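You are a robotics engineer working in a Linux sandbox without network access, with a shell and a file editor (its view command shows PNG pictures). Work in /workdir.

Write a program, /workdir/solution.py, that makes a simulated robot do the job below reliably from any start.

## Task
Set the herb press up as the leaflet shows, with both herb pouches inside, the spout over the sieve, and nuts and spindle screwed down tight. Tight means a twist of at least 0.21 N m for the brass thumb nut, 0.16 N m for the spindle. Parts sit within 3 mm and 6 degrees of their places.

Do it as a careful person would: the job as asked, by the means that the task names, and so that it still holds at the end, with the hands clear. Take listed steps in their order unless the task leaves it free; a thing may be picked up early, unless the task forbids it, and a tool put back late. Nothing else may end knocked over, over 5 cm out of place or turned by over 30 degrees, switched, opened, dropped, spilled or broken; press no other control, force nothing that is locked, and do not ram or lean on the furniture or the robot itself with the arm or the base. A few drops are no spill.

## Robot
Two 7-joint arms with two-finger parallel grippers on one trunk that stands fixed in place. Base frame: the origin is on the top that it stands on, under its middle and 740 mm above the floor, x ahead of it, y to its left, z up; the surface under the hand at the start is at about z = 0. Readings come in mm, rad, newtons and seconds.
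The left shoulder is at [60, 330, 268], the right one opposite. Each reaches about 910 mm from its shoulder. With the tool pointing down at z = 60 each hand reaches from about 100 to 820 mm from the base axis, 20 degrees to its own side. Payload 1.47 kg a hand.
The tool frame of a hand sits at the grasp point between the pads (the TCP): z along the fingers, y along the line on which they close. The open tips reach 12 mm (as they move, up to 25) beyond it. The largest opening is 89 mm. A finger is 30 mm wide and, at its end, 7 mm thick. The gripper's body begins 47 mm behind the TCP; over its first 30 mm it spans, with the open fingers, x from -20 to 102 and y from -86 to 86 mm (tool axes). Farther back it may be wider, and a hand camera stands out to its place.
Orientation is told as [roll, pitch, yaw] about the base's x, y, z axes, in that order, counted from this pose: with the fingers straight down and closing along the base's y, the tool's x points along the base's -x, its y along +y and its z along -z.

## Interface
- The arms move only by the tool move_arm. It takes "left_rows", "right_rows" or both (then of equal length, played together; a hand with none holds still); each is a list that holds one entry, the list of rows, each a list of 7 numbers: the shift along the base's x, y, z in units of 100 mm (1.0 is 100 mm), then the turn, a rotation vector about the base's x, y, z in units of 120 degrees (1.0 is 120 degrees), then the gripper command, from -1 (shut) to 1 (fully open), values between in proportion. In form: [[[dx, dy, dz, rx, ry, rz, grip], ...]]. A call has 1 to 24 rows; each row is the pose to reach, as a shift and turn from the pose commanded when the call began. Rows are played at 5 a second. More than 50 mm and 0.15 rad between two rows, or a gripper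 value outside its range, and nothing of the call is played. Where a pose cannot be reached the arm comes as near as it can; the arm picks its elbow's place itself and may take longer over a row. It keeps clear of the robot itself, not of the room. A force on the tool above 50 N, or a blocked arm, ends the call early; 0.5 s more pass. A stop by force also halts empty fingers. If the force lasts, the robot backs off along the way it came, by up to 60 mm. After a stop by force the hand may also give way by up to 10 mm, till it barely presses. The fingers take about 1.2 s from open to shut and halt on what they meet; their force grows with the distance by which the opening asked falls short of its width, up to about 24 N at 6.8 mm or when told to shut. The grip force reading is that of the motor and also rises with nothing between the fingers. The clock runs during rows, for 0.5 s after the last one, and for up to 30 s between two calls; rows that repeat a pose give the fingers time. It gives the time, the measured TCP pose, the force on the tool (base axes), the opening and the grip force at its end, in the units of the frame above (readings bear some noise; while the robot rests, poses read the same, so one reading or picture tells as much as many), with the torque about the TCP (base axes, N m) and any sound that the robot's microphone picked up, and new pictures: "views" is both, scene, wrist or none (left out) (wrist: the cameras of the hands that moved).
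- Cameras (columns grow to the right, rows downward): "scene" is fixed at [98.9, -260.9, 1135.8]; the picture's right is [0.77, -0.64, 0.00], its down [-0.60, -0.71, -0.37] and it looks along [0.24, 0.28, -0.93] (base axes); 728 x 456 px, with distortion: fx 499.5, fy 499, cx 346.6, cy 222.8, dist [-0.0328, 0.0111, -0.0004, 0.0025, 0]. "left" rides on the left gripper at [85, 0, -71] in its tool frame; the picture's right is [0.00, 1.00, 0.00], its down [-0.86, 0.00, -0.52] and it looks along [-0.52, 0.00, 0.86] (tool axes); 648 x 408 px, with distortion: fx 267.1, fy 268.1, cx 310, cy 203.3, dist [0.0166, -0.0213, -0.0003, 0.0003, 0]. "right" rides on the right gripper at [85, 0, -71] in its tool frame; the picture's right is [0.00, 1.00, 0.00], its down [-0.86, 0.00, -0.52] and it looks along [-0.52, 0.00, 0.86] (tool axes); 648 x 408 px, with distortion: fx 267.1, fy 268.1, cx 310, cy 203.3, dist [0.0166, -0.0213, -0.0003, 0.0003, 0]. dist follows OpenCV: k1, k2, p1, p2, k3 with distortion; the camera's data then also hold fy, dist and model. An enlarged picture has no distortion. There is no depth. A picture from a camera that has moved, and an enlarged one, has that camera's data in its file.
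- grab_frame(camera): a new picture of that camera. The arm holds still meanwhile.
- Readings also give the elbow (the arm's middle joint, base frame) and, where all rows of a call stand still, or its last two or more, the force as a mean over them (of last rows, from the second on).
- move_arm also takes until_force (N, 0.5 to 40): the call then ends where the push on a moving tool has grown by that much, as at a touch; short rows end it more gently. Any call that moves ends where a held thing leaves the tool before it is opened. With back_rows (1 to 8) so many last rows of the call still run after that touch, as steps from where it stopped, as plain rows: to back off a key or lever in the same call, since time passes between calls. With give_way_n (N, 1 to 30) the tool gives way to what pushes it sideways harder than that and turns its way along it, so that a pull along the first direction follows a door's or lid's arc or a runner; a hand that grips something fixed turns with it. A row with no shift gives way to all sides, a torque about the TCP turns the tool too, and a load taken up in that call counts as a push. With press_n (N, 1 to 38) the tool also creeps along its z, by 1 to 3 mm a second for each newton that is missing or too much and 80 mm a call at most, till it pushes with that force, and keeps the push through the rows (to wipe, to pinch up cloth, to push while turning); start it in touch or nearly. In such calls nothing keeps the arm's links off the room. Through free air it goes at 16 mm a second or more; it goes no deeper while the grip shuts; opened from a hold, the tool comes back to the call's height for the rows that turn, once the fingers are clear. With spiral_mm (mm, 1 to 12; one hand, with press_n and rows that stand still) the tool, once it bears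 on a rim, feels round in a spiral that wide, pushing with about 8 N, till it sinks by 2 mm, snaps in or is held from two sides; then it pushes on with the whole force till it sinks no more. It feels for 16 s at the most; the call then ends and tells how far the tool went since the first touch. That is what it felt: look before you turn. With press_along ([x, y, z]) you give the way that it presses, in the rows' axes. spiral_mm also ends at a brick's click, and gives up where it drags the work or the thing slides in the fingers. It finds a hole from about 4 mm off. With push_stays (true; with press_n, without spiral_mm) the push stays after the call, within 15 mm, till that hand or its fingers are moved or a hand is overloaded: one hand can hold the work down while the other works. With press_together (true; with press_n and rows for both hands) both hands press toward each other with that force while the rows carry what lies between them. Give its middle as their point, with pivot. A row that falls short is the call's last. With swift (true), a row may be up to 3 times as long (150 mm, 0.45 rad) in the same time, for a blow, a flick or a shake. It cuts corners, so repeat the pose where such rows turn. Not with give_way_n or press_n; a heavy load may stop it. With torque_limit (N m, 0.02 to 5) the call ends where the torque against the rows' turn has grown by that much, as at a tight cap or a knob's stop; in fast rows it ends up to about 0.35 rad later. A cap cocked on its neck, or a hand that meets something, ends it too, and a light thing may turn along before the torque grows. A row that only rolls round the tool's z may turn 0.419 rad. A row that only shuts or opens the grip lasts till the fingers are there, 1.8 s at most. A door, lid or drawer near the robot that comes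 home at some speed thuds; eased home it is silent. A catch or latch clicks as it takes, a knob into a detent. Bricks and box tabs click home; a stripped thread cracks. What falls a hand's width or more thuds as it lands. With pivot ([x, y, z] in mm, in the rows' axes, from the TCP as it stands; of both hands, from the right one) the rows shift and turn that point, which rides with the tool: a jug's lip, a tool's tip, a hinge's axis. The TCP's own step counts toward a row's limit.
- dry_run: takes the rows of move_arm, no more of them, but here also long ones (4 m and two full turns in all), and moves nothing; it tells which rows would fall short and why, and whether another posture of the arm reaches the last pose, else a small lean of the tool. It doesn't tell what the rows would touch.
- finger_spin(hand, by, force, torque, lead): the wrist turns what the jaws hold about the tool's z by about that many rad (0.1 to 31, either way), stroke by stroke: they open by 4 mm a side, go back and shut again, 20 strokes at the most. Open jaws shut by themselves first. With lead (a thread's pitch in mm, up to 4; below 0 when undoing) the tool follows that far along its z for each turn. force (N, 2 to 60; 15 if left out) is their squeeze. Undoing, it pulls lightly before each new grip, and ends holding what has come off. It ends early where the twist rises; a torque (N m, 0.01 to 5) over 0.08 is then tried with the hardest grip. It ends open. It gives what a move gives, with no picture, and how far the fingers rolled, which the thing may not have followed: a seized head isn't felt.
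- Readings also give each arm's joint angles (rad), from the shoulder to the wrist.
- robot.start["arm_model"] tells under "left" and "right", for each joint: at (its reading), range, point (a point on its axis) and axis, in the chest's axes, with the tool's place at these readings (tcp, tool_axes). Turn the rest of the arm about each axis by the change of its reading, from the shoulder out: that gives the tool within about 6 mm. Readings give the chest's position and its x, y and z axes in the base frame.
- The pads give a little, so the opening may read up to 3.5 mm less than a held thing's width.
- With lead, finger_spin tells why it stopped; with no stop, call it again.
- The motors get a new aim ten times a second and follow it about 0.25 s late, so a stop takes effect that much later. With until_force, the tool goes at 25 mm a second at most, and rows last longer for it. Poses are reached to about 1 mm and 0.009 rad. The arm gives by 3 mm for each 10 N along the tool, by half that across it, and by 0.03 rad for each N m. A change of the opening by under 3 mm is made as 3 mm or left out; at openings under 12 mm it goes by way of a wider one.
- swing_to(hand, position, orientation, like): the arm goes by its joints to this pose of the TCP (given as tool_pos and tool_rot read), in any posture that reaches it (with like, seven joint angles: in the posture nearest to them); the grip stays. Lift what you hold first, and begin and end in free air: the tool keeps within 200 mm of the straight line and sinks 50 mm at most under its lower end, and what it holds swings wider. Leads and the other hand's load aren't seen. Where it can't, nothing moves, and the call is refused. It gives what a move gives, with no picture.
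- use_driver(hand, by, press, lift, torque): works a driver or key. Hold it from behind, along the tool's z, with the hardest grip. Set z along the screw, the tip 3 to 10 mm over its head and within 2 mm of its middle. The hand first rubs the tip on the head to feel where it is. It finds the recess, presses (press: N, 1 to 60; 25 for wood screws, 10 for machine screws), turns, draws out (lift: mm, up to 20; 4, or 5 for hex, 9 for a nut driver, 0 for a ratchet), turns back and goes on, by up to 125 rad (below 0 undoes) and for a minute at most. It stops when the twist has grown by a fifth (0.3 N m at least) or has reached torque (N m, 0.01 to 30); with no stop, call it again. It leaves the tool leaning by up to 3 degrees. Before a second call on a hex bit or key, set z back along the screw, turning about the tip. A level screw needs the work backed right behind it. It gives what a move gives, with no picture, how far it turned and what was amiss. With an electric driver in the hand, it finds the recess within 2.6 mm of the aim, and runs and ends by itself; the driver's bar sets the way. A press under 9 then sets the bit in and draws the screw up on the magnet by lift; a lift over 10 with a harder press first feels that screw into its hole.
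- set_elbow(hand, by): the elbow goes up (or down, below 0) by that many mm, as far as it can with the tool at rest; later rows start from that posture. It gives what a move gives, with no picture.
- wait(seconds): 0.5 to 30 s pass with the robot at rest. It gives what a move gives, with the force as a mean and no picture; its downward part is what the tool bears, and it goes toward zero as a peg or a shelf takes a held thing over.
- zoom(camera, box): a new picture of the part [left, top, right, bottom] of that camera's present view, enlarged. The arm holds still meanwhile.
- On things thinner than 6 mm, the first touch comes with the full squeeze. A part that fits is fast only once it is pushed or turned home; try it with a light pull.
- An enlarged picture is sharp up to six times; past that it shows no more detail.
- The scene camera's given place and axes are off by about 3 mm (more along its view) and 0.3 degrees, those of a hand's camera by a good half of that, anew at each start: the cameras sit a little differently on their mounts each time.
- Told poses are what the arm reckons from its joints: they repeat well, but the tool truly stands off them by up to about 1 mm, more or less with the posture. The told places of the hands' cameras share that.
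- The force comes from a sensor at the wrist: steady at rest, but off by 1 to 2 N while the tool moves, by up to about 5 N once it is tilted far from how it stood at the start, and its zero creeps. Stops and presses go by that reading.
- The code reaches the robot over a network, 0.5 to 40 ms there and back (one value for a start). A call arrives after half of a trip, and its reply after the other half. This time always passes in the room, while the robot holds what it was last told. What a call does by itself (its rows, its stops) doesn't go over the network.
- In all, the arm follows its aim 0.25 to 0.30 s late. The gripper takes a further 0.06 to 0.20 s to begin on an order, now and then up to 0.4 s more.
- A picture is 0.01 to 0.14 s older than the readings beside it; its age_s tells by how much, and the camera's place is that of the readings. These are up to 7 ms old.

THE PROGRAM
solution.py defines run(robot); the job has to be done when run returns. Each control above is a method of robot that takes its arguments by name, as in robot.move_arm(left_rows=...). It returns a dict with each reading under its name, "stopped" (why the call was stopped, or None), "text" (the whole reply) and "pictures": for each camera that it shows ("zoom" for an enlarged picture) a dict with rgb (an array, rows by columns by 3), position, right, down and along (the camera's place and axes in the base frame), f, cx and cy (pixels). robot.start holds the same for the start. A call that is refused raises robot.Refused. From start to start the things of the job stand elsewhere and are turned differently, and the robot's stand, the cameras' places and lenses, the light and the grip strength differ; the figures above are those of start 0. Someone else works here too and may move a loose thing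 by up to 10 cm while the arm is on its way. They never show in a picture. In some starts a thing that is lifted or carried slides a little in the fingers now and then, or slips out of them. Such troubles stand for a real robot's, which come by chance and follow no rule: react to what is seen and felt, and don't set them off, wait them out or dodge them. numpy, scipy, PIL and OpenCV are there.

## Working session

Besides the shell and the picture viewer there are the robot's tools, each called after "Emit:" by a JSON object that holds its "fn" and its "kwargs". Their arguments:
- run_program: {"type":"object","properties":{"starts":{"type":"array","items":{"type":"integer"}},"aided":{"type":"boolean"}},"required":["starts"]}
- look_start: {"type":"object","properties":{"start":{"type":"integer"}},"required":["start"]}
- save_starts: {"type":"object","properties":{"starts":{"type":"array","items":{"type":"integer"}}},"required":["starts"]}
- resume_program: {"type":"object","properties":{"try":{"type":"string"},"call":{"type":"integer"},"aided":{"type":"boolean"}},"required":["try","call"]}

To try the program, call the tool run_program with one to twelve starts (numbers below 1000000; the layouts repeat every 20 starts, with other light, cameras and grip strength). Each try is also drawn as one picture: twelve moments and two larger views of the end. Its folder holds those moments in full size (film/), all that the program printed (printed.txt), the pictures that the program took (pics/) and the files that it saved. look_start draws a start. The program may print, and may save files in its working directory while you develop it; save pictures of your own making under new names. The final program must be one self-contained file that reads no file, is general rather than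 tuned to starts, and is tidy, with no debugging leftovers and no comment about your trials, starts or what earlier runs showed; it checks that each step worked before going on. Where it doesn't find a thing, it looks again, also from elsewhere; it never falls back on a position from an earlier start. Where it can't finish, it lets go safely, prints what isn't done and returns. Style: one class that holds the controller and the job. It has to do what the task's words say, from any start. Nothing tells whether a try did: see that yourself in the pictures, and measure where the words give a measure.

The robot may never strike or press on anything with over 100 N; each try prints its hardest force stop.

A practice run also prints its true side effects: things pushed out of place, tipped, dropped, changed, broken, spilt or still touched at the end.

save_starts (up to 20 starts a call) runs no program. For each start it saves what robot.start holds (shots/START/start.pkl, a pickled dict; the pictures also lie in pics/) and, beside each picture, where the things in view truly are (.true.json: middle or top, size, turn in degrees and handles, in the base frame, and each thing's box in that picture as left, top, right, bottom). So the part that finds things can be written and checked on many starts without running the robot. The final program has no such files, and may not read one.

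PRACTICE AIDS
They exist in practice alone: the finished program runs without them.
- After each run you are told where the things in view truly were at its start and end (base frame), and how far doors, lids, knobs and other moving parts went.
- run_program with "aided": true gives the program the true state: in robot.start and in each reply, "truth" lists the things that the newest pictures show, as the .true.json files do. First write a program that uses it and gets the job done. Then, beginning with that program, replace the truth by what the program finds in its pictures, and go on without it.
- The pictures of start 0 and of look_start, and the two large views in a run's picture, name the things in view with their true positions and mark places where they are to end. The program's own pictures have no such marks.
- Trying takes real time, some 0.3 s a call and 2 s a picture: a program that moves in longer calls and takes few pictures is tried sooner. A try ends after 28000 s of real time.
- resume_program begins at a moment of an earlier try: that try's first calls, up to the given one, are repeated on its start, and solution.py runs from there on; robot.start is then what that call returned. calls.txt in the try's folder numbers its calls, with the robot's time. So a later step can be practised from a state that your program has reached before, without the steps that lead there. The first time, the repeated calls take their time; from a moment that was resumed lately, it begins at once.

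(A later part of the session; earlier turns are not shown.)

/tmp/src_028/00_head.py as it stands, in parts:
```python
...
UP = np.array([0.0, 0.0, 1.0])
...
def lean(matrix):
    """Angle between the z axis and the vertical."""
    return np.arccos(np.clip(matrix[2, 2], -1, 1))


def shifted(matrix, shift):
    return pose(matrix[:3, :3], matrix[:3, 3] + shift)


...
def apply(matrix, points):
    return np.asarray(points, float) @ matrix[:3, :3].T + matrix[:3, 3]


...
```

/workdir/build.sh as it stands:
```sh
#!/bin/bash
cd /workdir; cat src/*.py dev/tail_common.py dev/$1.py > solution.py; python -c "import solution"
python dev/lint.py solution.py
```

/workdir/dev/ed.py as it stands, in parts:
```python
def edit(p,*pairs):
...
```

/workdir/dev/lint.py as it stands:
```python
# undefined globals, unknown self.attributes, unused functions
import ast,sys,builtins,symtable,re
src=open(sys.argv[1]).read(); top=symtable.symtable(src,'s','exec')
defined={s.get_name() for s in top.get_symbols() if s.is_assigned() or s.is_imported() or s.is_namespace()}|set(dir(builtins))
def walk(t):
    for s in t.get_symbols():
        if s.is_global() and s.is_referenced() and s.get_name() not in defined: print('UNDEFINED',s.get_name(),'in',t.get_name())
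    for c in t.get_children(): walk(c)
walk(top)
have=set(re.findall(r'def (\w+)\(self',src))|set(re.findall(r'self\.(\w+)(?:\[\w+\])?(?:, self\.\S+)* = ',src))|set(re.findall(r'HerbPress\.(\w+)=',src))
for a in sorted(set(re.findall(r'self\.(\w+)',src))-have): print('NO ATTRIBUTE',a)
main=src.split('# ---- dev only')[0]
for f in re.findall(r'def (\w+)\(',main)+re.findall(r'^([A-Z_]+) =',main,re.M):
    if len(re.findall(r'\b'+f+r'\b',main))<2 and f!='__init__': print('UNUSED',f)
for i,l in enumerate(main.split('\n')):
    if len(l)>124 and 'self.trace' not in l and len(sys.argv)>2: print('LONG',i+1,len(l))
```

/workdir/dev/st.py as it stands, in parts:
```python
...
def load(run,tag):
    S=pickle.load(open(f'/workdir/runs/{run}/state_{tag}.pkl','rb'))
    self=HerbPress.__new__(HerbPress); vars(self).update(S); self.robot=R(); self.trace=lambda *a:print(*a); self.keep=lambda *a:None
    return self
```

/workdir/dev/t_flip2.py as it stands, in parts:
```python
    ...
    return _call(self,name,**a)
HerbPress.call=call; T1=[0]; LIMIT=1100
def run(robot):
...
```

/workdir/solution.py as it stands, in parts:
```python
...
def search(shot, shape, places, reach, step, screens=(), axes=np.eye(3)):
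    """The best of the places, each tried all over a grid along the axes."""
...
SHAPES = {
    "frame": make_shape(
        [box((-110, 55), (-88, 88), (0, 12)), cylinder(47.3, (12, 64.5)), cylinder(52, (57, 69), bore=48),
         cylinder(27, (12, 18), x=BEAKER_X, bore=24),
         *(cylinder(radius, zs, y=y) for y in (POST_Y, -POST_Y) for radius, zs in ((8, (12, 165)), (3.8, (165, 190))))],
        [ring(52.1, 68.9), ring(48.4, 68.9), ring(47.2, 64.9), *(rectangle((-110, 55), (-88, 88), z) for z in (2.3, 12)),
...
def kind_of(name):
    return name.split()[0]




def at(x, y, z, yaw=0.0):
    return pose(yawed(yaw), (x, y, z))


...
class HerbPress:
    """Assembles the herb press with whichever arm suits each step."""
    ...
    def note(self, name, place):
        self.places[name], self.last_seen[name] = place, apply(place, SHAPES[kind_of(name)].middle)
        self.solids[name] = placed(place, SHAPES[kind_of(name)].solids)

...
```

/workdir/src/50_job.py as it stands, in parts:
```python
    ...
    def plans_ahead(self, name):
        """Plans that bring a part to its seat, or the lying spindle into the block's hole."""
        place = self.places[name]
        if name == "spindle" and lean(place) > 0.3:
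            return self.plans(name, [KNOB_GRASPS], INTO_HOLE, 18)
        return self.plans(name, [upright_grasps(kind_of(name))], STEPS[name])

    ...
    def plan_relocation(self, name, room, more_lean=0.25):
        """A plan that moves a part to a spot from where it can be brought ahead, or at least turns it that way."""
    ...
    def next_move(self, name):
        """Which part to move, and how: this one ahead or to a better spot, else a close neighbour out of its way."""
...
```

Emit:
{"fn": "resume_program", "kwargs": {"try": "027_start64", "call": 343, "aided": true}}

```text
start 64: the program ran to its end; ended at 582 s after 20 calls; force stops 0; side effects: none; picture: runs/031_start64/film.png
truly, at the start (base frame, mm): white beaker middle [513.0, 263.0, 18.0], turned -100.0 degrees; red sieve middle [425.0, 308.0, 11.0], turned -168.0 degrees; drip pan middle [378.0, 213.0, 12.0], turned -88.0 degrees; drain disc middle [506.0, 160.0, 5.0], turned -51.0 degrees; perforated sleeve middle [648.0, 80.0, 31.0], turned -28.0 degrees; herb pouch middle [176.0, -2.0, 10.0], turned -17.0 degrees; herb pouch middle [179.0, 209.0, 10.0], turned 81.0 degrees; white plunger middle [410.0, -277.0, 18.0], turned 74.0 degrees; green crossbar middle [332.0, -394.0, 8.0], turned -158.0 degrees; brass thumb nut middle [486.0, -245.0, 38.0], turned 90.0 degrees; brass thumb nut middle [486.0, -295.0, 38.0], turned 90.0 degrees; spindle middle [143.0, -238.0, 23.0], turned 94.0 degrees; press frame middle [369.0, -60.0, 95.0], turned -90.0 degrees; press leaflet middle [633.0, -316.0, 133.0], turned -88.0 degrees
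truly, at the end (base frame, mm): white beaker middle [318.0, -60.0, 33.0], turned -20.0 degrees; red sieve middle [318.0, -59.0, 52.0], turned 132.0 degrees; drip pan middle [380.0, -60.0, 78.0], turned -91.0 degrees; perforated sleeve middle [396.0, -60.0, 101.0], turned -28.0 degrees; white plunger middle [396.0, -60.0, 137.0], turned 94.0 degrees; green crossbar middle [396.0, -60.0, 173.0], turned -90.0 degrees; brass thumb nut middle [486.0, -245.0, 38.0], turned 90.0 degrees; brass thumb nut middle [486.0, -295.0, 38.0], turned 90.0 degrees; spindle middle [143.0, -238.0, 23.0], turned 94.0 degrees; press frame middle [369.0, -60.0, 95.0], turned -90.0 degrees; press leaflet middle [633.0, -316.0, 133.0], turned -88.0 degrees
['', 'resumed /workdir/runs/030_start64/state_crossbar.pkl', 'installed'] 181
```

```bash
cd /workdir; grep -v "\[shot\|seen \|propped" runs/031_start64/log.txt | cut -c1-150 | head -70
```

```text
550 take crossbar right 49 48 frame [ 0.18 -0.51 -0.45  2.86 -0.31  0.78  2.75] [ 0.62 -0.01  0.    2.02  0.    1.14  2.19]
564    grip 28.1 22.0 [-0.3 -0.4  0. ]
566    lifted 28.1 21.5 [ 0.  -0.2 -2.1]
571    load [ 0.33 -0.19 -0.36] [ 0.02  0.39 -0.14] 0.82
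571    frame [-0.66 -0.78  0.26] 0.76
574   call move_arm stopped in row 24 (right hand): the force on the tool changed by as much as was asked; the commanded pose now lies on the row's li
580    down [0. 0. 0.] [-0.13 -0.03 -1.09] [ 0.2 -0.1 -2. ] 28.1
582    let go 38.9 [ 0.2 -0.1 -0.3]
582    frame [-0.31  0.09  0.12] 0.77
582    seated crossbar [ 0.35 -0.49 -0.24] [-0.74 -0.01 -0.08] [0.77 0.7  0.73 1.  ]
```

```bash
cd /workdir && rm -f runs/030_start64/state_* runs/031_start64/state_* runs/028_start64/state_* runs/029_start64/state_*; sed -i 's/^HerbPress.call=call; T1=\[0\]; LIMIT=1100/HerbPress.call=call; T1=[0]; LIMIT=1100; HerbPress.install=_install/' dev/t_flip2.py; ./build.sh t_flip2
```

```text
(no output)
```

Emit:
{"fn": "resume_program", "kwargs": {"try": "027_start64", "call": 343, "aided": true}}

```text
start 64: the program ran to its end; ended at 894 s after 192 calls; force stops 0; side effects: press yoke is still touched; picture: runs/032_start64/film.png
truly, at the start (base frame, mm): white beaker middle [513.0, 263.0, 18.0], turned -100.0 degrees; red sieve middle [425.0, 308.0, 11.0], turned -168.0 degrees; drip pan middle [378.0, 213.0, 12.0], turned -88.0 degrees; drain disc middle [506.0, 160.0, 5.0], turned -51.0 degrees; perforated sleeve middle [648.0, 80.0, 31.0], turned -28.0 degrees; herb pouch middle [176.0, -2.0, 10.0], turned -17.0 degrees; herb pouch middle [179.0, 209.0, 10.0], turned 81.0 degrees; white plunger middle [410.0, -277.0, 18.0], turned 74.0 degrees; green crossbar middle [332.0, -394.0, 8.0], turned -158.0 degrees; brass thumb nut middle [486.0, -245.0, 38.0], turned 90.0 degrees; brass thumb nut middle [486.0, -295.0, 38.0], turned 90.0 degrees; spindle middle [143.0, -238.0, 23.0], turned 94.0 degrees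; press frame middle [369.0, -60.0, 95.0], turned -90.0 degrees; press leaflet middle [633.0, -316.0, 133.0], turned -88.0 degrees
truly, at the end (base frame, mm): white beaker middle [318.0, -60.0, 33.0], turned -20.0 degrees; red sieve middle [318.0, -59.0, 52.0], turned 132.0 degrees; drip pan middle [380.0, -60.0, 78.0], turned -91.0 degrees; perforated sleeve middle [396.0, -60.0, 101.0], turned -28.0 degrees; white plunger middle [396.0, -60.0, 137.0], turned 94.0 degrees; green crossbar middle [291.0, 150.0, 11.0], turned -180.0 degrees; brass thumb nut middle [486.0, -245.0, 38.0], turned 90.0 degrees; brass thumb nut middle [486.0, -295.0, 38.0], turned 90.0 degrees; spindle middle [143.0, -238.0, 23.0], turned 94.0 degrees; press frame middle [369.0, -60.0, 95.0], turned -90.0 degrees
['', 'resumed /workdir/runs/027_start64/state_crossbar.pkl', 'crossbar: the right arm was stopped on its way', 'crossbar: it slipped while it was lifted', 'TIMEOUT'] 1109
```

```bash
cd /workdir; grep -v "\[shot\|seen \|propped" runs/032_start64/log.txt | cut -c1-150 | head -70
```

```text
550 take crossbar right 47 51 None [-0.1  -0.22  0.    2.63 -0.11  0.89  2.72] [ 0.98  0.71  0.    1.37 -0.19  1.11  1.86]
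569    grip 28.1 21.7 [0.1 0.1 0. ]
570    lifted 28.1 21.3 [-0.1 -0.1 -2.1]
580    load [ 0.18 -0.08 -0.04] [-0.03 -0.42 -0.03] 0.85
588    down [0. 0. 0.] [ 0.37 -0.07 -3.34] [ 0.2  0.3 -2. ] 28.1
590    let go 38.3 [ 0.   0.1 -0.2]
604 found crossbar [469.87 150.59   7.83] 0 0.85
604    collar [-564, 0] [ 0. -0. -1.]
604 take crossbar right 44 47 None [ 0.9   0.69  0.    1.42 -0.39  1.1  -1.26] [1.03 0.6  0.   1.51 0.09 1.37 0.22]
624    grip 28.1 22.1 [0.1 0.5 0. ]
626    lifted 28.1 21.9 [ 0.1  0.2 -2.3]
626   call move_arm stopped in row 5 (right hand): the held thing left the tool; the commanded pose is now the measured one
627 ERROR crossbar the right arm was stopped on its way
631    let go 10.8 [-0.1  0.4 -0.3]
651 found crossbar [450.77 161.02   7.76] 0 0.85
651    collar [-781, 0] [ 0. -0. -1.]
651 take crossbar right 44 47 None [ 0.94  0.7   0.    1.38 -0.35  1.2   2.08] [ 0.86  0.79  0.    1.25 -0.38  1.16  1.81]
675    grip 28.1 21.8 [0.3 0.6 0. ]
675   call move_arm stopped in row 5 (right hand): the held thing left the tool; the commanded pose is now the measured one
677 ERROR crossbar it slipped while it was lifted
681    let go 10.8 [ 0.   0.5 -0.2]
695 found crossbar [449.04 160.96   7.83] 0 0.83
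695    collar [-677, 0] [-0.  0. -1.]
695 take crossbar left 18 42 None [ 0.41 -0.14 -0.45  2.83  1.81  0.82 -2.66] [0.31 0.34 0.   1.9  0.29 1.95 0.26]
717    grip 28.1 22.2 [ 0.1 -0.1 -0.9]
720    lifted 28.1 22.2 [-0.3  0.2 -2.6]
732    alternative 0.42 0.77 [-4.32  0.7   2.31]
732    load [-5.16 -0.11  5.6 ] [ 0.1  -5.66 -0.08] 0.77
734   call move_arm stopped in row 24 (left hand): the force on the tool changed by as much as was asked; the commanded pose now lies on the row's lin
740    down [0. 0. 0.] [ 0.18 -0.35 -2.1 ] [ 0.4 -1.4 -1.2] 28.1
744    let go 38.3 [ 0.1 -1.3 -0.3]
744 FLIPPED [('green crossbar', [302.0, 169.0, 8.0], 180, 180.0)]
762 found crossbar [301.7  169.67   7.69] 180 0.79
762    collar [0, -183] [ 0.  0. -1.]
762 take crossbar right 39 38 None [ 1.08  0.47  0.    1.75  0.34  1.11 -2.24] [ 1.12  0.37  0.    1.9   0.36  1.06 -2.23]
780    grip 28.1 21.3 [-0.1 -0.8  0.5]
782    lifted 28.1 21.8 [-0.2 -0.1 -1.7]
783    load [-0.15 -0.02 -0.09] [-0.01  0.14 -0.04] 0.71
791    down [0. 0. 0.] [-0.18 -0.02 -2.99] [ 0.1 -0.1 -2. ] 28.1
794    let go 38.9 [ 0.  -0.1  0.1]
815 found crossbar [268.99 150.42   7.67] 180 0.83
815    collar [0, -194] [ 0.  0. -1.]
815 take crossbar right 47 51 None [ 1.12  0.35  0.    1.97 -0.23  0.76 -1.86] [ 0.99  0.55  0.    1.66 -0.19  0.84 -2.03]
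834    grip 28.1 21.9 [ 0.6 -0.5  0. ]
836    lifted 28.1 22.1 [ 0.5  0.  -2.3]
837    load [-1.06 -0.14 -0.16] [-0.01  0.09 -0.08] 0.83
845    down [0. 0. 0.] [ 0.42  0.12 -3.01] [ 0.5 -0.1 -2.2] 28.1
848    let go 38.9 [ 0.4  0.  -0.2]
865 found crossbar [370.18 171.5    7.76] 180 0.84
865    collar [0, -185] [-0.  0. -1.]
865 take crossbar right 47 40 None [0.92 0.68 0.   1.41 0.15 1.17 0.85] [1.01 0.46 0.   1.76 0.17 1.03 0.91]
883    grip 28.1 21.9 [ 0.3 -0.4 -0.3]
885    lifted 28.1 21.6 [ 0.2 -0.2 -2.1]
886    load [0.27 0.11 0.07] [-0.14  0.04 -0.22] 0.87
894    down [0. 0. 0.] [ 0.18  0.05 -3.39] [ 0.2 -0.3 -2.2] 28.1
```

```bash
cd /workdir && rm -f runs/032_start64/state_*; cat > /tmp/e.py <<'EOF'
exec(open('/workdir/dev/ed.py').read())
edit('src/50_job.py',
('''        place = self.places[name]
        self.note(name, seat)
        plans = [self.plan_relocation(name, 5, -0.25)] if lean(seat) > 3 else self.plans_ahead(name)
''','''        place = self.places[name]
        self.note(name, shifted(seat, -apply(seat, SHAPES[kind_of(name)].bounds)[:, 2].min() * UP))
        plans = [self.plan_relocation(name, 5, -0.25)] if lean(seat) > 3 else self.plans_ahead(name)
'''))
s=open('/workdir/src/00_head.py').read()
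if not s.startswith('"""'):
    open('/workdir/src/00_head.py','w').write('''"""Sets up the herb press in the leaflet's order and screws its nuts and spindle down tight.

Things are found by fitting edge models to the hand cameras' pictures. Each part is sighted before it is gripped,
in the fingers and in its seat, and is set in by touch. Lengths are in mm, angles in rad, poses are 4 x 4 matrices.
"""
'''+s)
EOF
python /tmp/e.py
cat > dev/mkfinal.py <<'EOF'
import glob,re,sys
s=''.join(open(f).read() for f in sorted(glob.glob('/workdir/src/*.py')))
s='\n'.join(l for l in s.split('\n') if not re.search(r'self\.(trace|keep|probe)\(',l))
s=re.sub(r'\n{4,}','\n\n\n',s).rstrip()+'\n'
open(sys.argv[1] if len(sys.argv)>1 else '/workdir/solution.py','w').write(s)
EOF
python dev/mkfinal.py /tmp/final.py; python dev/lint.py /tmp/final.py; awk 'length>120{print NR": "length}' /tmp/final.py | wc -l;  awk 'length>124{print NR": "length}' /tmp/final.py | wc -l; wc /tmp/final.py; python -m pyflakes /tmp/final.py 2>&1 | head; python -m black --version; python -m pycodestyle --version
cat > dev/t_plan4.py <<'EOF'
import sys,pickle,time; sys.path.insert(0,'/workdir')
from solution import *
name=sys.argv[1]; S=pickle.load(open(f'/workdir/runs/027_start64/state_{name}.pkl','rb'))
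self=HerbPress.__new__(HerbPress); vars(self).update(S); self.trace=lambda *a:None
for n,P in list(self.places.items()): self.note(n,P)
sh=SHAPES[name]
for x,y,a in ((374,-338,2.8),(330,-250,1.0),(300,130,4),(250,-200,0.3)):
    self.note(name,at(x,y,0,a)@sh.rests[-1]); out=[]; t0=time.time()
    for k in range(4):
        m=self.next_move(name)
        if not m: out.append(None); break
        out.append((m[0],round(np.degrees(lean(m[2].seat))),m[2].seat[:2,3].round()))
        if m[0]==name and lean(m[2].seat)<3: break
        self.note(m[0],shifted(m[2].seat,[1,-1,-4*(m[0]==name)]))
    print(name,x,y,round(time.time()-t0),out,flush=True)
EOF
./build.sh t_job; dev/both.sh t_plan4.py crossbar pan
```

```text
49
22
  1986  13769 112187 /tmp/final.py
python3.13: No module named pyflakes
crossbar 374 -338 8 [('crossbar', 180, array([ 310., -270.])), ('crossbar', 57, array([ 350., -276.]))]
crossbar 330 -250 5 [('crossbar', 180, array([ 350., -270.])), ('crossbar', 57, array([230., 124.]))]
crossbar 300 130 5 [('crossbar', 180, array([470., 150.])), ('crossbar', 57, array([505., 135.]))]
crossbar 250 -200 1 [('crossbar', 57, array([ 350., -276.]))]
pan 374 -338 7 [('crossbar', 0, array([310., 150.])), ('pan', 180, array([ 310., -214.])), ('pan', 57, array([ 291., -271.]))]
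pan 330 -250 1 [('pan', 57, array([389., 249.]))]
pan 300 130 2 [None]
pan 250 -200 1 [('pan', 57, array([ 291., -231.]))]
python3.13: No module named black
python3.13: No module named pycodestyle
```

```bash
cd /workdir && python dev/mkfinal.py && python dev/lint.py solution.py && python -c "import solution" && cp solution.py /tmp/final_033.py && grep -h "probe" runs/024_*/log.txt | cut -c1-150 | head -12
```

```text
682    probe [(29.3, 0.03), 0.29, 0.32, 0.35] [ 0.7 -0.8  0.2]
873    probe [(29.3, 0.14), 0.33] [ 0.5 -0.7  0.7]
1119    probe [(45.2, 0.0), 0.17, 0.3, 0.3, 0.27, 0.3, 0.31, 0.38] [ 0.4 -0.9  0.6]
673    probe [(29.1, -0.03), 0.26, 0.35] [ 0.7 -0.4 -0.1]
842    probe [(29.1, 0.24), 0.23, 0.16, 0.27, 0.3, 0.14, 0.26, 0.22, 0.24] [-0.8 -0.1  0.3]
1111    probe [(45.2, -0.22), 0.14, 0.29, 0.28, 0.3, 0.29, 0.3, 0.42] [ 0.   0.2 -0.9]
678    probe [(29.2, -0.07), 0.36] [ 0.1 -1.   0.3]
916    probe [(29.2, 0.15), 0.16, 0.31, 0.37] [ 0.8 -1.8  0. ]
1163    probe [(45.1, -0.25), 0.16, 0.22, 0.29, 0.29, 0.27, 0.29, 0.29, 0.28] [-0.9 -0.7 -0.5]
614    probe [(28.8, 0.03), 0.19, 0.27, 0.33] [-1.9  0.6  1.7]
778    probe [(29.2, 0.0), 0.1, 0.33] [-1.7 -0.7  0.3]
973    probe [(45.1, 0.01), 0.21, 0.29, 0.31, 0.3, 0.28, 0.29, 0.3, 0.46] [-1.8 -0.9  0.7]
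```

Emit:
{"fn": "run_program", "kwargs": {"starts": [100,101,102,103,104,105,106,107,108,109,110,111]}}

```text
start 100: the program ran to its end; ended at 1139 s after 606 calls; force stops 0; side effects: none; picture: runs/033_start100/film.png
truly, at the start (base frame, mm): white beaker middle [112.0, 159.0, 18.0], turned -20.0 degrees; red sieve middle [225.0, 249.0, 11.0], turned 23.0 degrees; drip pan middle [423.0, 173.0, 12.0], turned 94.0 degrees; drain disc middle [538.0, 318.0, 5.0], turned 109.0 degrees; perforated sleeve middle [607.0, 117.0, 31.0], turned -89.0 degrees; herb pouch middle [401.0, 357.0, 10.0], turned 32.0 degrees; herb pouch middle [533.0, 46.0, 10.0], turned -164.0 degrees; white plunger middle [89.0, -164.0, 18.0], turned 125.0 degrees; green crossbar middle [363.0, -290.0, 8.0], turned 53.0 degrees; brass thumb nut middle [486.0, -245.0, 38.0], turned 90.0 degrees; brass thumb nut middle [486.0, -295.0, 38.0], turned 90.0 degrees; spindle middle [500.0, -27.0, 23.0], turned -57.0 degrees; press frame middle [369.0, -60.0, 95.0], turned -90.0 degrees; press leaflet middle [637.0, -318.0, 133.0], turned -92.0 degrees
truly, at the end (base frame, mm): white beaker middle [318.0, -60.0, 33.0], turned -179.0 degrees; red sieve middle [317.0, -60.0, 52.0], turned 3.0 degrees; drip pan middle [380.0, -59.0, 78.0], turned -90.0 degrees; drain disc middle [396.0, -59.0, 74.0], turned 47.0 degrees; perforated sleeve middle [396.0, -60.0, 101.0], turned -109.0 degrees; herb pouch middle [396.0, -61.0, 89.0], turned -7.0 degrees; herb pouch middle [395.0, -60.0, 109.0], turned 179.0 degrees; white plunger middle [395.0, -60.0, 137.0], turned -133.0 degrees; green crossbar middle [396.0, -60.0, 173.0], turned 90.0 degrees; brass thumb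 nut middle [396.0, 8.0, 189.0], turned 82.0 degrees; brass thumb nut middle [396.0, -128.0, 189.0], turned 149.0 degrees; spindle middle [396.0, -60.0, 200.0], turned -57.0 degrees; press frame middle [369.0, -60.0, 95.0], turned -90.0 degrees; press leaflet middle [637.0, -318.0, 133.0], turned -92.0 degrees
plunger: it is no longer where it was
The herb press is set up and screwed down tight.

start 101: the program ran to its end; ended at 1111 s after 603 calls; force stops 0; side effects: none; picture: runs/033_start101/film.png
truly, at the start (base frame, mm): white beaker middle [159.0, 146.0, 18.0], turned -92.0 degrees; red sieve middle [301.0, 346.0, 11.0], turned 172.0 degrees; drip pan middle [294.0, 218.0, 12.0], turned -80.0 degrees; drain disc middle [553.0, 293.0, 5.0], turned 156.0 degrees; perforated sleeve middle [527.0, 143.0, 31.0], turned 39.0 degrees; herb pouch middle [495.0, 40.0, 10.0], turned -134.0 degrees; herb pouch middle [417.0, 297.0, 10.0], turned 33.0 degrees; white plunger middle [155.0, -201.0, 18.0], turned -110.0 degrees; green crossbar middle [342.0, -181.0, 8.0], turned 88.0 degrees; brass thumb nut middle [436.0, -145.0, 38.0], turned 90.0 degrees; brass thumb nut middle [436.0, -195.0, 38.0], turned 90.0 degrees; spindle middle [249.0, -138.0, 23.0], turned 129.0 degrees; press leaflet middle [587.0, -268.0, 133.0], turned -88.0 degrees; press frame middle [319.0, 40.0, 95.0], turned -90.0 degrees
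truly, at the end (base frame, mm): white beaker middle [267.0, 41.0, 33.0], turned 107.0 degrees; red sieve middle [267.0, 41.0, 52.0], turned 72.0 degrees; drip pan middle [330.0, 41.0, 78.0], turned -91.0 degrees; drain disc middle [346.0, 41.0, 74.0], turned -165.0 degrees; perforated sleeve middle [345.0, 41.0, 101.0], turned -1.0 degrees; herb pouch middle [345.0, 40.0, 109.0], turned -115.0 degrees; herb pouch middle [345.0, 39.0, 89.0], turned -6.0 degrees; white plunger middle [345.0, 40.0, 137.0], turned -50.0 degrees; green crossbar middle [346.0, 41.0, 173.0], turned 90.0 degrees; brass thumb nut middle [346.0, 108.0, 189.0], turned 111.0 degrees; brass thumb nut middle [346.0, -28.0, 189.0], turned -176.0 degrees; spindle middle [346.0, 41.0, 200.0], turned -136.0 degrees; stepped side middle [371.0, -589.0, 76.0], turned 0.0 degrees; stepped side middle [301.0, -589.0, 76.0], turned 0.0 degrees; blue header sign middle [441.0, -585.0, 47.0], turned -90.0 degrees; press frame middle [318.0, 40.0, 95.0], turned -90.0 degrees
pan: it is no longer where it was
The herb press is set up and screwed down tight.

start 102: the program ran to its end; ended at 1089 s after 545 calls; force stops 0; side effects: none; picture: runs/033_start102/film.png
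truly, at the start (base frame, mm): white beaker middle [224.0, 173.0, 18.0], turned -175.0 degrees; red sieve middle [342.0, 89.0, 11.0], turned -22.0 degrees; drip pan middle [584.0, -2.0, 12.0], turned 128.0 degrees; perforated sleeve middle [607.0, 131.0, 31.0], turned 3.0 degrees; herb pouch middle [180.0, 58.0, 10.0], turned 101.0 degrees; herb pouch middle [479.0, 139.0, 10.0], turned 57.0 degrees; white plunger middle [233.0, -199.0, 18.0], turned 96.0 degrees; green crossbar middle [329.0, -270.0, 8.0], turned 96.0 degrees; brass thumb nut middle [486.0, -245.0, 38.0], turned 90.0 degrees; brass thumb nut middle [486.0, -295.0, 38.0], turned 90.0 degrees; spindle middle [432.0, -462.0, 23.0], turned 67.0 degrees; press frame middle [369.0, -60.0, 95.0], turned -90.0 degrees; press leaflet middle [642.0, -352.0, 133.0], turned -89.0 degrees
truly, at the end (base frame, mm): white beaker middle [318.0, -60.0, 33.0], turned -75.0 degrees; red sieve middle [318.0, -60.0, 52.0], turned -22.0 degrees; drip pan middle [380.0, -59.0, 78.0], turned -90.0 degrees; perforated sleeve middle [396.0, -60.0, 101.0], turned 3.0 degrees; herb pouch middle [393.0, -61.0, 89.0], turned 127.0 degrees; herb pouch middle [395.0, -61.0, 109.0], turned 36.0 degrees; white plunger middle [396.0, -61.0, 137.0], turned 56.0 degrees; green crossbar middle [396.0, -60.0, 173.0], turned 90.0 degrees; brass thumb nut middle [396.0, 8.0, 189.0], turned -36.0 degrees; brass thumb nut middle [396.0, -128.0, 189.0], turned -166.0 degrees; spindle middle [396.0, -60.0, 200.0], turned -37.0 degrees; press frame middle [368.0, -60.0, 95.0], turned -90.0 degrees; press leaflet middle [642.0, -352.0, 133.0], turned -89.0 degrees
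The herb press is set up and screwed down tight.

start 103: the program ran to its end; ended at 1034 s after 538 calls; force stops 0; side effects: none; picture: runs/033_start103/film.png
truly, at the start (base frame, mm): white beaker middle [192.0, 52.0, 18.0], turned 31.0 degrees; red sieve middle [595.0, 523.0, 11.0], turned -76.0 degrees; drip pan middle [121.0, 536.0, 12.0], turned 141.0 degrees; drain disc middle [351.0, 618.0, 5.0], turned 140.0 degrees; perforated sleeve middle [441.0, 404.0, 31.0], turned 117.0 degrees; herb pouch middle [628.0, 343.0, 10.0], turned -124.0 degrees; herb pouch middle [548.0, 276.0, 10.0], turned 128.0 degrees; white plunger middle [206.0, 373.0, 18.0], turned -174.0 degrees; green crossbar middle [317.0, 6.0, 8.0], turned 67.0 degrees; brass thumb nut middle [486.0, 55.0, 38.0], turned 90.0 degrees; brass thumb nut middle [485.0, -42.0, 38.0], turned 95.0 degrees; spindle middle [473.0, -126.0, 23.0], turned -39.0 degrees; press leaflet middle [637.0, -30.0, 133.0], turned -90.0 degrees; press frame middle [369.0, 240.0, 95.0], turned -90.0 degrees
truly, at the end (base frame, mm): white beaker middle [318.0, 241.0, 33.0], turned 170.0 degrees; red sieve middle [317.0, 240.0, 52.0], turned -157.0 degrees; drip pan middle [379.0, 241.0, 78.0], turned -90.0 degrees; drain disc middle [395.0, 241.0, 74.0], turned 100.0 degrees; perforated sleeve middle [395.0, 241.0, 101.0], turned 117.0 degrees; herb pouch middle [396.0, 242.0, 89.0], turned -144.0 degrees; herb pouch middle [398.0, 242.0, 109.0], turned 177.0 degrees; white plunger middle [396.0, 241.0, 137.0], turned 127.0 degrees; green crossbar middle [397.0, 240.0, 173.0], turned 90.0 degrees; brass thumb nut middle [396.0, 308.0, 189.0], turned -79.0 degrees; brass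 thumb nut middle [396.0, 172.0, 189.0], turned 126.0 degrees; spindle middle [397.0, 240.0, 200.0], turned -176.0 degrees; press frame middle [369.0, 240.0, 95.0], turned -90.0 degrees
pouch 2: it is no longer where it was
The herb press is set up and screwed down tight.

start 104: the program ran to its end; ended at 1594 s after 742 calls; force stops 0; side effects: none; picture: runs/033_start104/film.png
truly, at the start (base frame, mm): white beaker middle [513.0, 263.0, 18.0], turned -100.0 degrees; red sieve middle [424.0, 308.0, 11.0], turned -168.0 degrees; drip pan middle [378.0, 213.0, 12.0], turned -88.0 degrees; drain disc middle [506.0, 160.0, 5.0], turned -51.0 degrees; perforated sleeve middle [648.0, 80.0, 31.0], turned -28.0 degrees; herb pouch middle [176.0, -2.0, 10.0], turned -17.0 degrees; herb pouch middle [179.0, 209.0, 10.0], turned 81.0 degrees; white plunger middle [410.0, -277.0, 18.0], turned 74.0 degrees; green crossbar middle [333.0, -394.0, 8.0], turned -157.0 degrees; brass thumb nut middle [486.0, -245.0, 38.0], turned 90.0 degrees; brass thumb nut middle [486.0, -295.0, 38.0], turned 90.0 degrees; spindle middle [143.0, -238.0, 23.0], turned 94.0 degrees; press frame middle [369.0, -60.0, 95.0], turned -90.0 degrees; press leaflet middle [634.0, -316.0, 133.0], turned -88.0 degrees
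truly, at the end (base frame, mm): white beaker middle [318.0, -61.0, 33.0], turned 135.0 degrees; red sieve middle [318.0, -61.0, 52.0], turned 112.0 degrees; drip pan middle [381.0, -61.0, 78.0], turned -89.0 degrees; drain disc middle [396.0, -61.0, 74.0], turned -49.0 degrees; perforated sleeve middle [396.0, -61.0, 101.0], turned -27.0 degrees; herb pouch middle [396.0, -62.0, 109.0], turned 9.0 degrees; herb pouch middle [397.0, -60.0, 89.0], turned 0.0 degrees; white plunger middle [396.0, -61.0, 137.0], turned 114.0 degrees; green crossbar middle [396.0, -60.0, 173.0], turned -90.0 degrees; brass thumb nut middle [396.0, 8.0, 189.0], turned 95.0 degrees; brass thumb nut middle [396.0, -128.0, 189.0], turned 65.0 degrees; spindle middle [396.0, -60.0, 200.0], turned 4.0 degrees; press frame middle [369.0, -60.0, 95.0], turned -90.0 degrees; press leaflet middle [634.0, -316.0, 133.0], turned -88.0 degrees
beaker: it slipped over its seat
beaker: it does not sit right
beaker: the beaker was not found
spindle: it slipped while it was lifted
The herb press is set up and screwed down tight.

start 105: the program ran to its end; ended at 1448 s after 733 calls; force stops 0; side effects: none; picture: runs/033_start105/film.png
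truly, at the start (base frame, mm): white beaker middle [198.0, 30.0, 18.0], turned -123.0 degrees; red sieve middle [263.0, 135.0, 11.0], turned 97.0 degrees; drip pan middle [572.0, 8.0, 12.0], turned 104.0 degrees; drain disc middle [522.0, 325.0, 5.0], turned -146.0 degrees; perforated sleeve middle [388.0, 122.0, 31.0], turned 178.0 degrees; herb pouch middle [493.0, 176.0, 10.0], turned 106.0 degrees; herb pouch middle [196.0, 306.0, 10.0], turned 155.0 degrees; white plunger middle [187.0, -108.0, 18.0], turned -51.0 degrees; green crossbar middle [256.0, -296.0, 8.0], turned 5.0 degrees; brass thumb nut middle [486.0, -245.0, 38.0], turned 90.0 degrees; brass thumb nut middle [486.0, -295.0, 38.0], turned 90.0 degrees; spindle middle [385.0, -376.0, 23.0], turned -2.0 degrees; press frame middle [369.0, -60.0, 95.0], turned -90.0 degrees; press leaflet middle [637.0, -294.0, 133.0], turned -90.0 degrees
truly, at the end (base frame, mm): white beaker middle [318.0, -59.0, 33.0], turned -3.0 degrees; red sieve middle [318.0, -58.0, 52.0], turned 57.0 degrees; drip pan middle [380.0, -60.0, 78.0], turned -88.0 degrees; drain disc middle [396.0, -59.0, 74.0], turned 135.0 degrees; perforated sleeve middle [395.0, -59.0, 101.0], turned -105.0 degrees; herb pouch middle [397.0, -59.0, 109.0], turned 84.0 degrees; herb pouch middle [395.0, -59.0, 89.0], turned 93.0 degrees; white plunger middle [395.0, -59.0, 137.0], turned 49.0 degrees; green crossbar middle [396.0, -60.0, 173.0], turned -90.0 degrees; brass thumb nut middle [396.0, -128.0, 189.0], turned -180.0 degrees; brass thumb nut middle [396.0, 8.0, 189.0], turned 7.0 degrees; spindle middle [396.0, -60.0, 200.0], turned -176.0 degrees; press leaflet middle [637.0, -294.0, 133.0], turned -90.0 degrees; stepped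 side middle [421.0, -689.0, 76.0], turned 0.0 degrees; blue header sign middle [491.0, -685.0, 47.0], turned -90.0 degrees; stepped side middle [351.0, -689.0, 76.0], turned 0.0 degrees
pan: it slipped while it was lifted
disc: it is no longer where it was
sleeve: the left arm was stopped on its way
spindle: it slipped while it was lifted
spindle: it slipped while it was lifted
The herb press is set up and screwed down tight.

start 106: the program ran to its end; ended at 1193 s after 639 calls; force stops 0; side effects: none; picture: runs/033_start106/film.png
truly, at the start (base frame, mm): white beaker middle [346.0, 281.0, 18.0], turned -79.0 degrees; red sieve middle [208.0, 30.0, 11.0], turned -28.0 degrees; drip pan middle [335.0, 126.0, 12.0], turned 101.0 degrees; drain disc middle [115.0, 172.0, 5.0], turned 49.0 degrees; perforated sleeve middle [346.0, -221.0, 31.0], turned 95.0 degrees; herb pouch middle [423.0, 289.0, 10.0], turned -87.0 degrees; herb pouch middle [510.0, 159.0, 10.0], turned 177.0 degrees; white plunger middle [192.0, -119.0, 18.0], turned 156.0 degrees; green crossbar middle [303.0, -319.0, 8.0], turned -172.0 degrees; brass thumb nut middle [486.0, -245.0, 38.0], turned 90.0 degrees; brass thumb nut middle [485.0, -295.0, 38.0], turned 97.0 degrees; spindle middle [503.0, -8.0, 23.0], turned 162.0 degrees; press frame middle [369.0, -60.0, 95.0], turned -90.0 degrees; press leaflet middle [637.0, -353.0, 133.0], turned -91.0 degrees
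truly, at the end (base frame, mm): white beaker middle [317.0, -59.0, 33.0], turned 71.0 degrees; red sieve middle [318.0, -60.0, 52.0], turned -68.0 degrees; drip pan middle [380.0, -60.0, 78.0], turned -88.0 degrees; perforated sleeve middle [395.0, -60.0, 101.0], turned 115.0 degrees; herb pouch middle [396.0, -59.0, 89.0], turned -89.0 degrees; herb pouch middle [396.0, -58.0, 109.0], turned 178.0 degrees; white plunger middle [396.0, -60.0, 137.0], turned 116.0 degrees; green crossbar middle [397.0, -61.0, 173.0], turned 90.0 degrees; brass thumb nut middle [396.0, 8.0, 189.0], turned -124.0 degrees; brass thumb nut middle [396.0, -128.0, 189.0], turned -60.0 degrees; spindle middle [397.0, -61.0, 200.0], turned -57.0 degrees; press leaflet middle [637.0, -353.0, 133.0], turned -91.0 degrees; blue header sign middle [491.0, -685.0, 47.0], turned -90.0 degrees; stepped side middle [421.0, -689.0, 76.0], turned 0.0 degrees; stepped side middle [351.0, -689.0, 76.0], turned 0.0 degrees; press frame middle [368.0, -60.0, 95.0], turned -90.0 degrees
beaker: the right arm was stopped on its way
disc: it is no longer where it was
nut 1: the right arm was stopped on its way
nut 1: it does not sit right
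The herb press is set up and screwed down tight.

start 107: the program ran to its end; ended at 1072 s after 555 calls; force stops 0; side effects: none; picture: runs/033_start107/film.png
truly, at the start (base frame, mm): white beaker middle [203.0, -142.0, 18.0], turned -153.0 degrees; red sieve middle [238.0, 287.0, 11.0], turned 172.0 degrees; drip pan middle [416.0, 133.0, 12.0], turned -49.0 degrees; drain disc middle [246.0, 121.0, 5.0], turned -63.0 degrees; perforated sleeve middle [146.0, 106.0, 31.0], turned -143.0 degrees; herb pouch middle [430.0, 284.0, 10.0], turned 173.0 degrees; herb pouch middle [564.0, 189.0, 10.0], turned -152.0 degrees; white plunger middle [177.0, -324.0, 18.0], turned 15.0 degrees; green crossbar middle [343.0, -223.0, 8.0], turned -178.0 degrees; brass thumb nut middle [486.0, -245.0, 38.0], turned 90.0 degrees; brass thumb nut middle [486.0, -295.0, 38.0], turned 90.0 degrees; spindle middle [588.0, -11.0, 23.0], turned -162.0 degrees; press frame middle [369.0, -60.0, 95.0], turned -90.0 degrees; press leaflet middle [636.0, -346.0, 133.0], turned -92.0 degrees
truly, at the end (base frame, mm): white beaker middle [318.0, -60.0, 33.0], turned 7.0 degrees; red sieve middle [317.0, -60.0, 52.0], turned -148.0 degrees; drip pan middle [380.0, -60.0, 78.0], turned -89.0 degrees; drain disc middle [396.0, -60.0, 74.0], turned -105.0 degrees; perforated sleeve middle [396.0, -60.0, 101.0], turned 177.0 degrees; herb pouch middle [397.0, -59.0, 89.0], turned 138.0 degrees; herb pouch middle [396.0, -58.0, 109.0], turned -150.0 degrees; white plunger middle [396.0, -60.0, 137.0], turned 14.0 degrees; green crossbar middle [397.0, -61.0, 173.0], turned -90.0 degrees; brass thumb nut middle [396.0, 8.0, 189.0], turned 37.0 degrees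; brass thumb nut middle [396.0, -128.0, 189.0], turned -173.0 degrees; spindle middle [397.0, -61.0, 200.0], turned -176.0 degrees; press leaflet middle [636.0, -346.0, 133.0], turned -92.0 degrees; press frame middle [369.0, -60.0, 95.0], turned -90.0 degrees
The herb press is set up and screwed down tight.

start 108: the program ran to its end; ended at 1153 s after 638 calls; force stops 0; side effects: none; picture: runs/033_start108/film.png
truly, at the start (base frame, mm): white beaker middle [342.0, 345.0, 18.0], turned 179.0 degrees; red sieve middle [125.0, 175.0, 11.0], turned 34.0 degrees; drip pan middle [323.0, 146.0, 12.0], turned -11.0 degrees; drain disc middle [268.0, 304.0, 5.0], turned 101.0 degrees; perforated sleeve middle [437.0, 159.0, 31.0], turned 156.0 degrees; herb pouch middle [597.0, 79.0, 10.0], turned -118.0 degrees; herb pouch middle [161.0, 82.0, 10.0], turned 5.0 degrees; white plunger middle [86.0, -100.0, 18.0], turned -143.0 degrees; green crossbar middle [326.0, -458.0, 8.0], turned 67.0 degrees; brass thumb nut middle [436.0, -295.0, 38.0], turned 90.0 degrees; brass thumb nut middle [436.0, -345.0, 38.0], turned 90.0 degrees; spindle middle [448.0, -38.0, 23.0], turned 172.0 degrees; press frame middle [319.0, -110.0, 95.0], turned -90.0 degrees; press leaflet middle [585.0, -383.0, 133.0], turned -89.0 degrees
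truly, at the end (base frame, mm): white beaker middle [267.0, -111.0, 33.0], turned 138.0 degrees; red sieve middle [267.0, -111.0, 52.0], turned 94.0 degrees; drip pan middle [329.0, -110.0, 78.0], turned -91.0 degrees; drain disc middle [345.0, -111.0, 74.0], turned 145.0 degrees; perforated sleeve middle [345.0, -110.0, 101.0], turned 116.0 degrees; herb pouch middle [343.0, -111.0, 109.0], turned 163.0 degrees; white plunger middle [345.0, -110.0, 137.0], turned -163.0 degrees; green crossbar middle [346.0, -109.0, 173.0], turned 90.0 degrees; brass thumb nut middle [346.0, -178.0, 189.0], turned -180.0 degrees; brass thumb nut middle [346.0, -42.0, 189.0], turned -26.0 degrees; spindle middle [346.0, -109.0, 200.0], turned 64.0 degrees; press leaflet middle [585.0, -383.0, 133.0], turned -89.0 degrees; press frame middle [318.0, -110.0, 95.0], turned -90.0 degrees
disc: it is no longer where it was
pouch 1: it does not show in the fingers
The herb press is set up and screwed down tight.

start 109: the program ran to its end; ended at 1185 s after 599 calls; force stops 0; side effects: none; picture: runs/033_start109/film.png
truly, at the start (base frame, mm): white beaker middle [123.0, 49.0, 18.0], turned -99.0 degrees; red sieve middle [338.0, 365.0, 11.0], turned 60.0 degrees; drip pan middle [286.0, 196.0, 12.0], turned -84.0 degrees; drain disc middle [93.0, 155.0, 5.0], turned -45.0 degrees; perforated sleeve middle [411.0, 141.0, 31.0], turned 137.0 degrees; herb pouch middle [415.0, 28.0, 10.0], turned -36.0 degrees; herb pouch middle [537.0, 134.0, 10.0], turned -94.0 degrees; white plunger middle [101.0, -36.0, 18.0], turned 33.0 degrees; green crossbar middle [233.0, -240.0, 8.0], turned -163.0 degrees; brass thumb nut middle [386.0, -195.0, 38.0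], turned 90.0 degrees; brass thumb nut middle [386.0, -245.0, 38.0], turned 90.0 degrees; spindle middle [369.0, -372.0, 23.0], turned -28.0 degrees; press leaflet middle [536.0, -276.0, 133.0], turned -91.0 degrees; press frame middle [269.0, -10.0, 95.0], turned -90.0 degrees
truly, at the end (base frame, mm): white beaker middle [218.0, -10.0, 33.0], turned -118.0 degrees; red sieve middle [218.0, -10.0, 52.0], turned -19.0 degrees; drip pan middle [280.0, -10.0, 78.0], turned -89.0 degrees; perforated sleeve middle [296.0, -9.0, 101.0], turned 116.0 degrees; herb pouch middle [295.0, -10.0, 109.0], turned -20.0 degrees; herb pouch middle [296.0, -10.0, 89.0], turned -112.0 degrees; white plunger middle [297.0, -10.0, 137.0], turned 154.0 degrees; green crossbar middle [296.0, -9.0, 173.0], turned -90.0 degrees; brass thumb nut middle [296.0, 58.0, 189.0], turned 115.0 degrees; brass thumb nut middle [296.0, -78.0, 189.0], turned 86.0 degrees; spindle middle [296.0, -9.0, 200.0], turned 24.0 degrees; press leaflet middle [536.0, -276.0, 133.0], turned -91.0 degrees; press frame middle [269.0, -10.0, 95.0], turned -90.0 degrees
disc: it is no longer where it was
The herb press is set up and screwed down tight.

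start 110: the program ran to its end; ended at 1117 s after 590 calls; force stops 0; side effects: none; picture: runs/033_start110/film.png
truly, at the start (base frame, mm): white beaker middle [427.0, 262.0, 18.0], turned -105.0 degrees; drip pan middle [297.0, 194.0, 12.0], turned -71.0 degrees; drain disc middle [275.0, 359.0, 5.0], turned -38.0 degrees; perforated sleeve middle [425.0, 133.0, 31.0], turned -70.0 degrees; herb pouch middle [523.0, 205.0, 10.0], turned -72.0 degrees; herb pouch middle [616.0, 270.0, 10.0], turned -155.0 degrees; white plunger middle [206.0, -234.0, 18.0], turned -119.0 degrees; green crossbar middle [142.0, 20.0, 8.0], turned 116.0 degrees; brass thumb nut middle [436.0, -195.0, 38.0], turned 90.0 degrees; brass thumb nut middle [436.0, -245.0, 38.0], turned 90.0 degrees; spindle middle [288.0, -380.0, 23.0], turned -137.0 degrees; press frame middle [319.0, -10.0, 95.0], turned -90.0 degrees; press leaflet middle [578.0, -250.0, 133.0], turned -93.0 degrees
truly, at the end (base frame, mm): white beaker middle [268.0, -11.0, 33.0], turned -145.0 degrees; red sieve middle [267.0, -11.0, 52.0], turned -105.0 degrees; drip pan middle [330.0, -10.0, 78.0], turned -91.0 degrees; drain disc middle [346.0, -10.0, 74.0], turned -118.0 degrees; perforated sleeve middle [346.0, -10.0, 101.0], turned -50.0 degrees; herb pouch middle [346.0, -10.0, 89.0], turned -172.0 degrees; herb pouch middle [346.0, -9.0, 109.0], turned -135.0 degrees; white plunger middle [346.0, -10.0, 137.0], turned -57.0 degrees; green crossbar middle [347.0, -11.0, 173.0], turned -90.0 degrees; brass thumb nut middle [346.0, 58.0, 189.0], turned -43.0 degrees; brass thumb nut middle [346.0, -78.0, 189.0], turned -97.0 degrees; spindle middle [347.0, -11.0, 200.0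], turned 143.0 degrees; press leaflet middle [578.0, -250.0, 133.0], turned -93.0 degrees; press frame middle [319.0, -10.0, 95.0], turned -90.0 degrees
plunger: it is no longer where it was
The herb press is set up and screwed down tight.

start 111: the program ran to its end; ended at 1072 s after 599 calls; force stops 0; side effects: none; picture: runs/033_start111/film.png
truly, at the start (base frame, mm): white beaker middle [444.0, 113.0, 18.0], turned -135.0 degrees; drip pan middle [277.0, 84.0, 12.0], turned -62.0 degrees; drain disc middle [234.0, 235.0, 5.0], turned 12.0 degrees; perforated sleeve middle [570.0, 8.0, 31.0], turned -116.0 degrees; herb pouch middle [469.0, -124.0, 10.0], turned -103.0 degrees; herb pouch middle [334.0, 331.0, 10.0], turned 117.0 degrees; white plunger middle [129.0, -216.0, 18.0], turned -116.0 degrees; green crossbar middle [232.0, -315.0, 8.0], turned -72.0 degrees; brass thumb nut middle [386.0, -295.0, 38.0], turned 90.0 degrees; brass thumb nut middle [386.0, -345.0, 38.0], turned 90.0 degrees; spindle middle [356.0, -431.0, 23.0], turned 14.0 degrees; press frame middle [269.0, -110.0, 95.0], turned -90.0 degrees; press leaflet middle [526.0, -400.0, 133.0], turned -89.0 degrees
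truly, at the end (base frame, mm): white beaker middle [217.0, -110.0, 33.0], turned 85.0 degrees; red sieve middle [217.0, -111.0, 52.0], turned -153.0 degrees; drip pan middle [280.0, -110.0, 78.0], turned -89.0 degrees; drain disc middle [295.0, -110.0, 74.0], turned -47.0 degrees; perforated sleeve middle [295.0, -111.0, 101.0], turned 124.0 degrees; herb pouch middle [295.0, -110.0, 89.0], turned -82.0 degrees; herb pouch middle [295.0, -111.0, 109.0], turned 98.0 degrees; white plunger middle [295.0, -110.0, 137.0], turned -56.0 degrees; green crossbar middle [296.0, -109.0, 173.0], turned -90.0 degrees; brass thumb nut middle [296.0, -178.0, 189.0], turned 169.0 degrees; brass thumb nut middle [296.0, -42.0, 189.0], turned 51.0 degrees; spindle middle [296.0, -109.0, 200.0], turned -175.0 degrees; press leaflet middle [526.0, -400.0, 133.0], turned -89.0 degrees; press frame middle [268.0, -110.0, 95.0], turned -90.0 degrees
The herb press is set up and screwed down tight.
```

```bash
cd /workdir; ls runs/033_start102 runs/033_start102/film | head -40; ls runs/033_start102/pics | head; ls runs/033_start102/pics | wc -l; ls runs/033_start102/pics | tail -4; du -sh runs; df -h /workdir | tail -1; tail -5 runs/033_start102/calls.txt; cat runs/033_start102/printed.txt
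```

```text
runs/033_start102:
calls.txt
film
film.png
pics
printed.txt
solution.py

runs/033_start102/film:
00_0s.png
01_36s.png
02_97s.png
03_121s.png
04_172s.png
05_240s.png
06_330s.png
07_457s.png
08_671s.png
09_833s.png
10_976s.png
11_1089s.png
000_left.json
000_left.png
000_right.json
000_right.png
000_scene.json
000_scene.png
002_zoom.json
002_zoom.png
003_zoom.json
003_zoom.png
178
598_zoom.json
598_zoom.png
599_zoom.json
599_zoom.png
11G	runs
/dev/vda        252G   13G   69G  16% /
541 1082.7 s zoom
542 1087.3 s swing_to
543 1089.1 s swing_to
544 1089.1 s zoom
545 1089.2 s zoom
The herb press is set up and screwed down tight.
```

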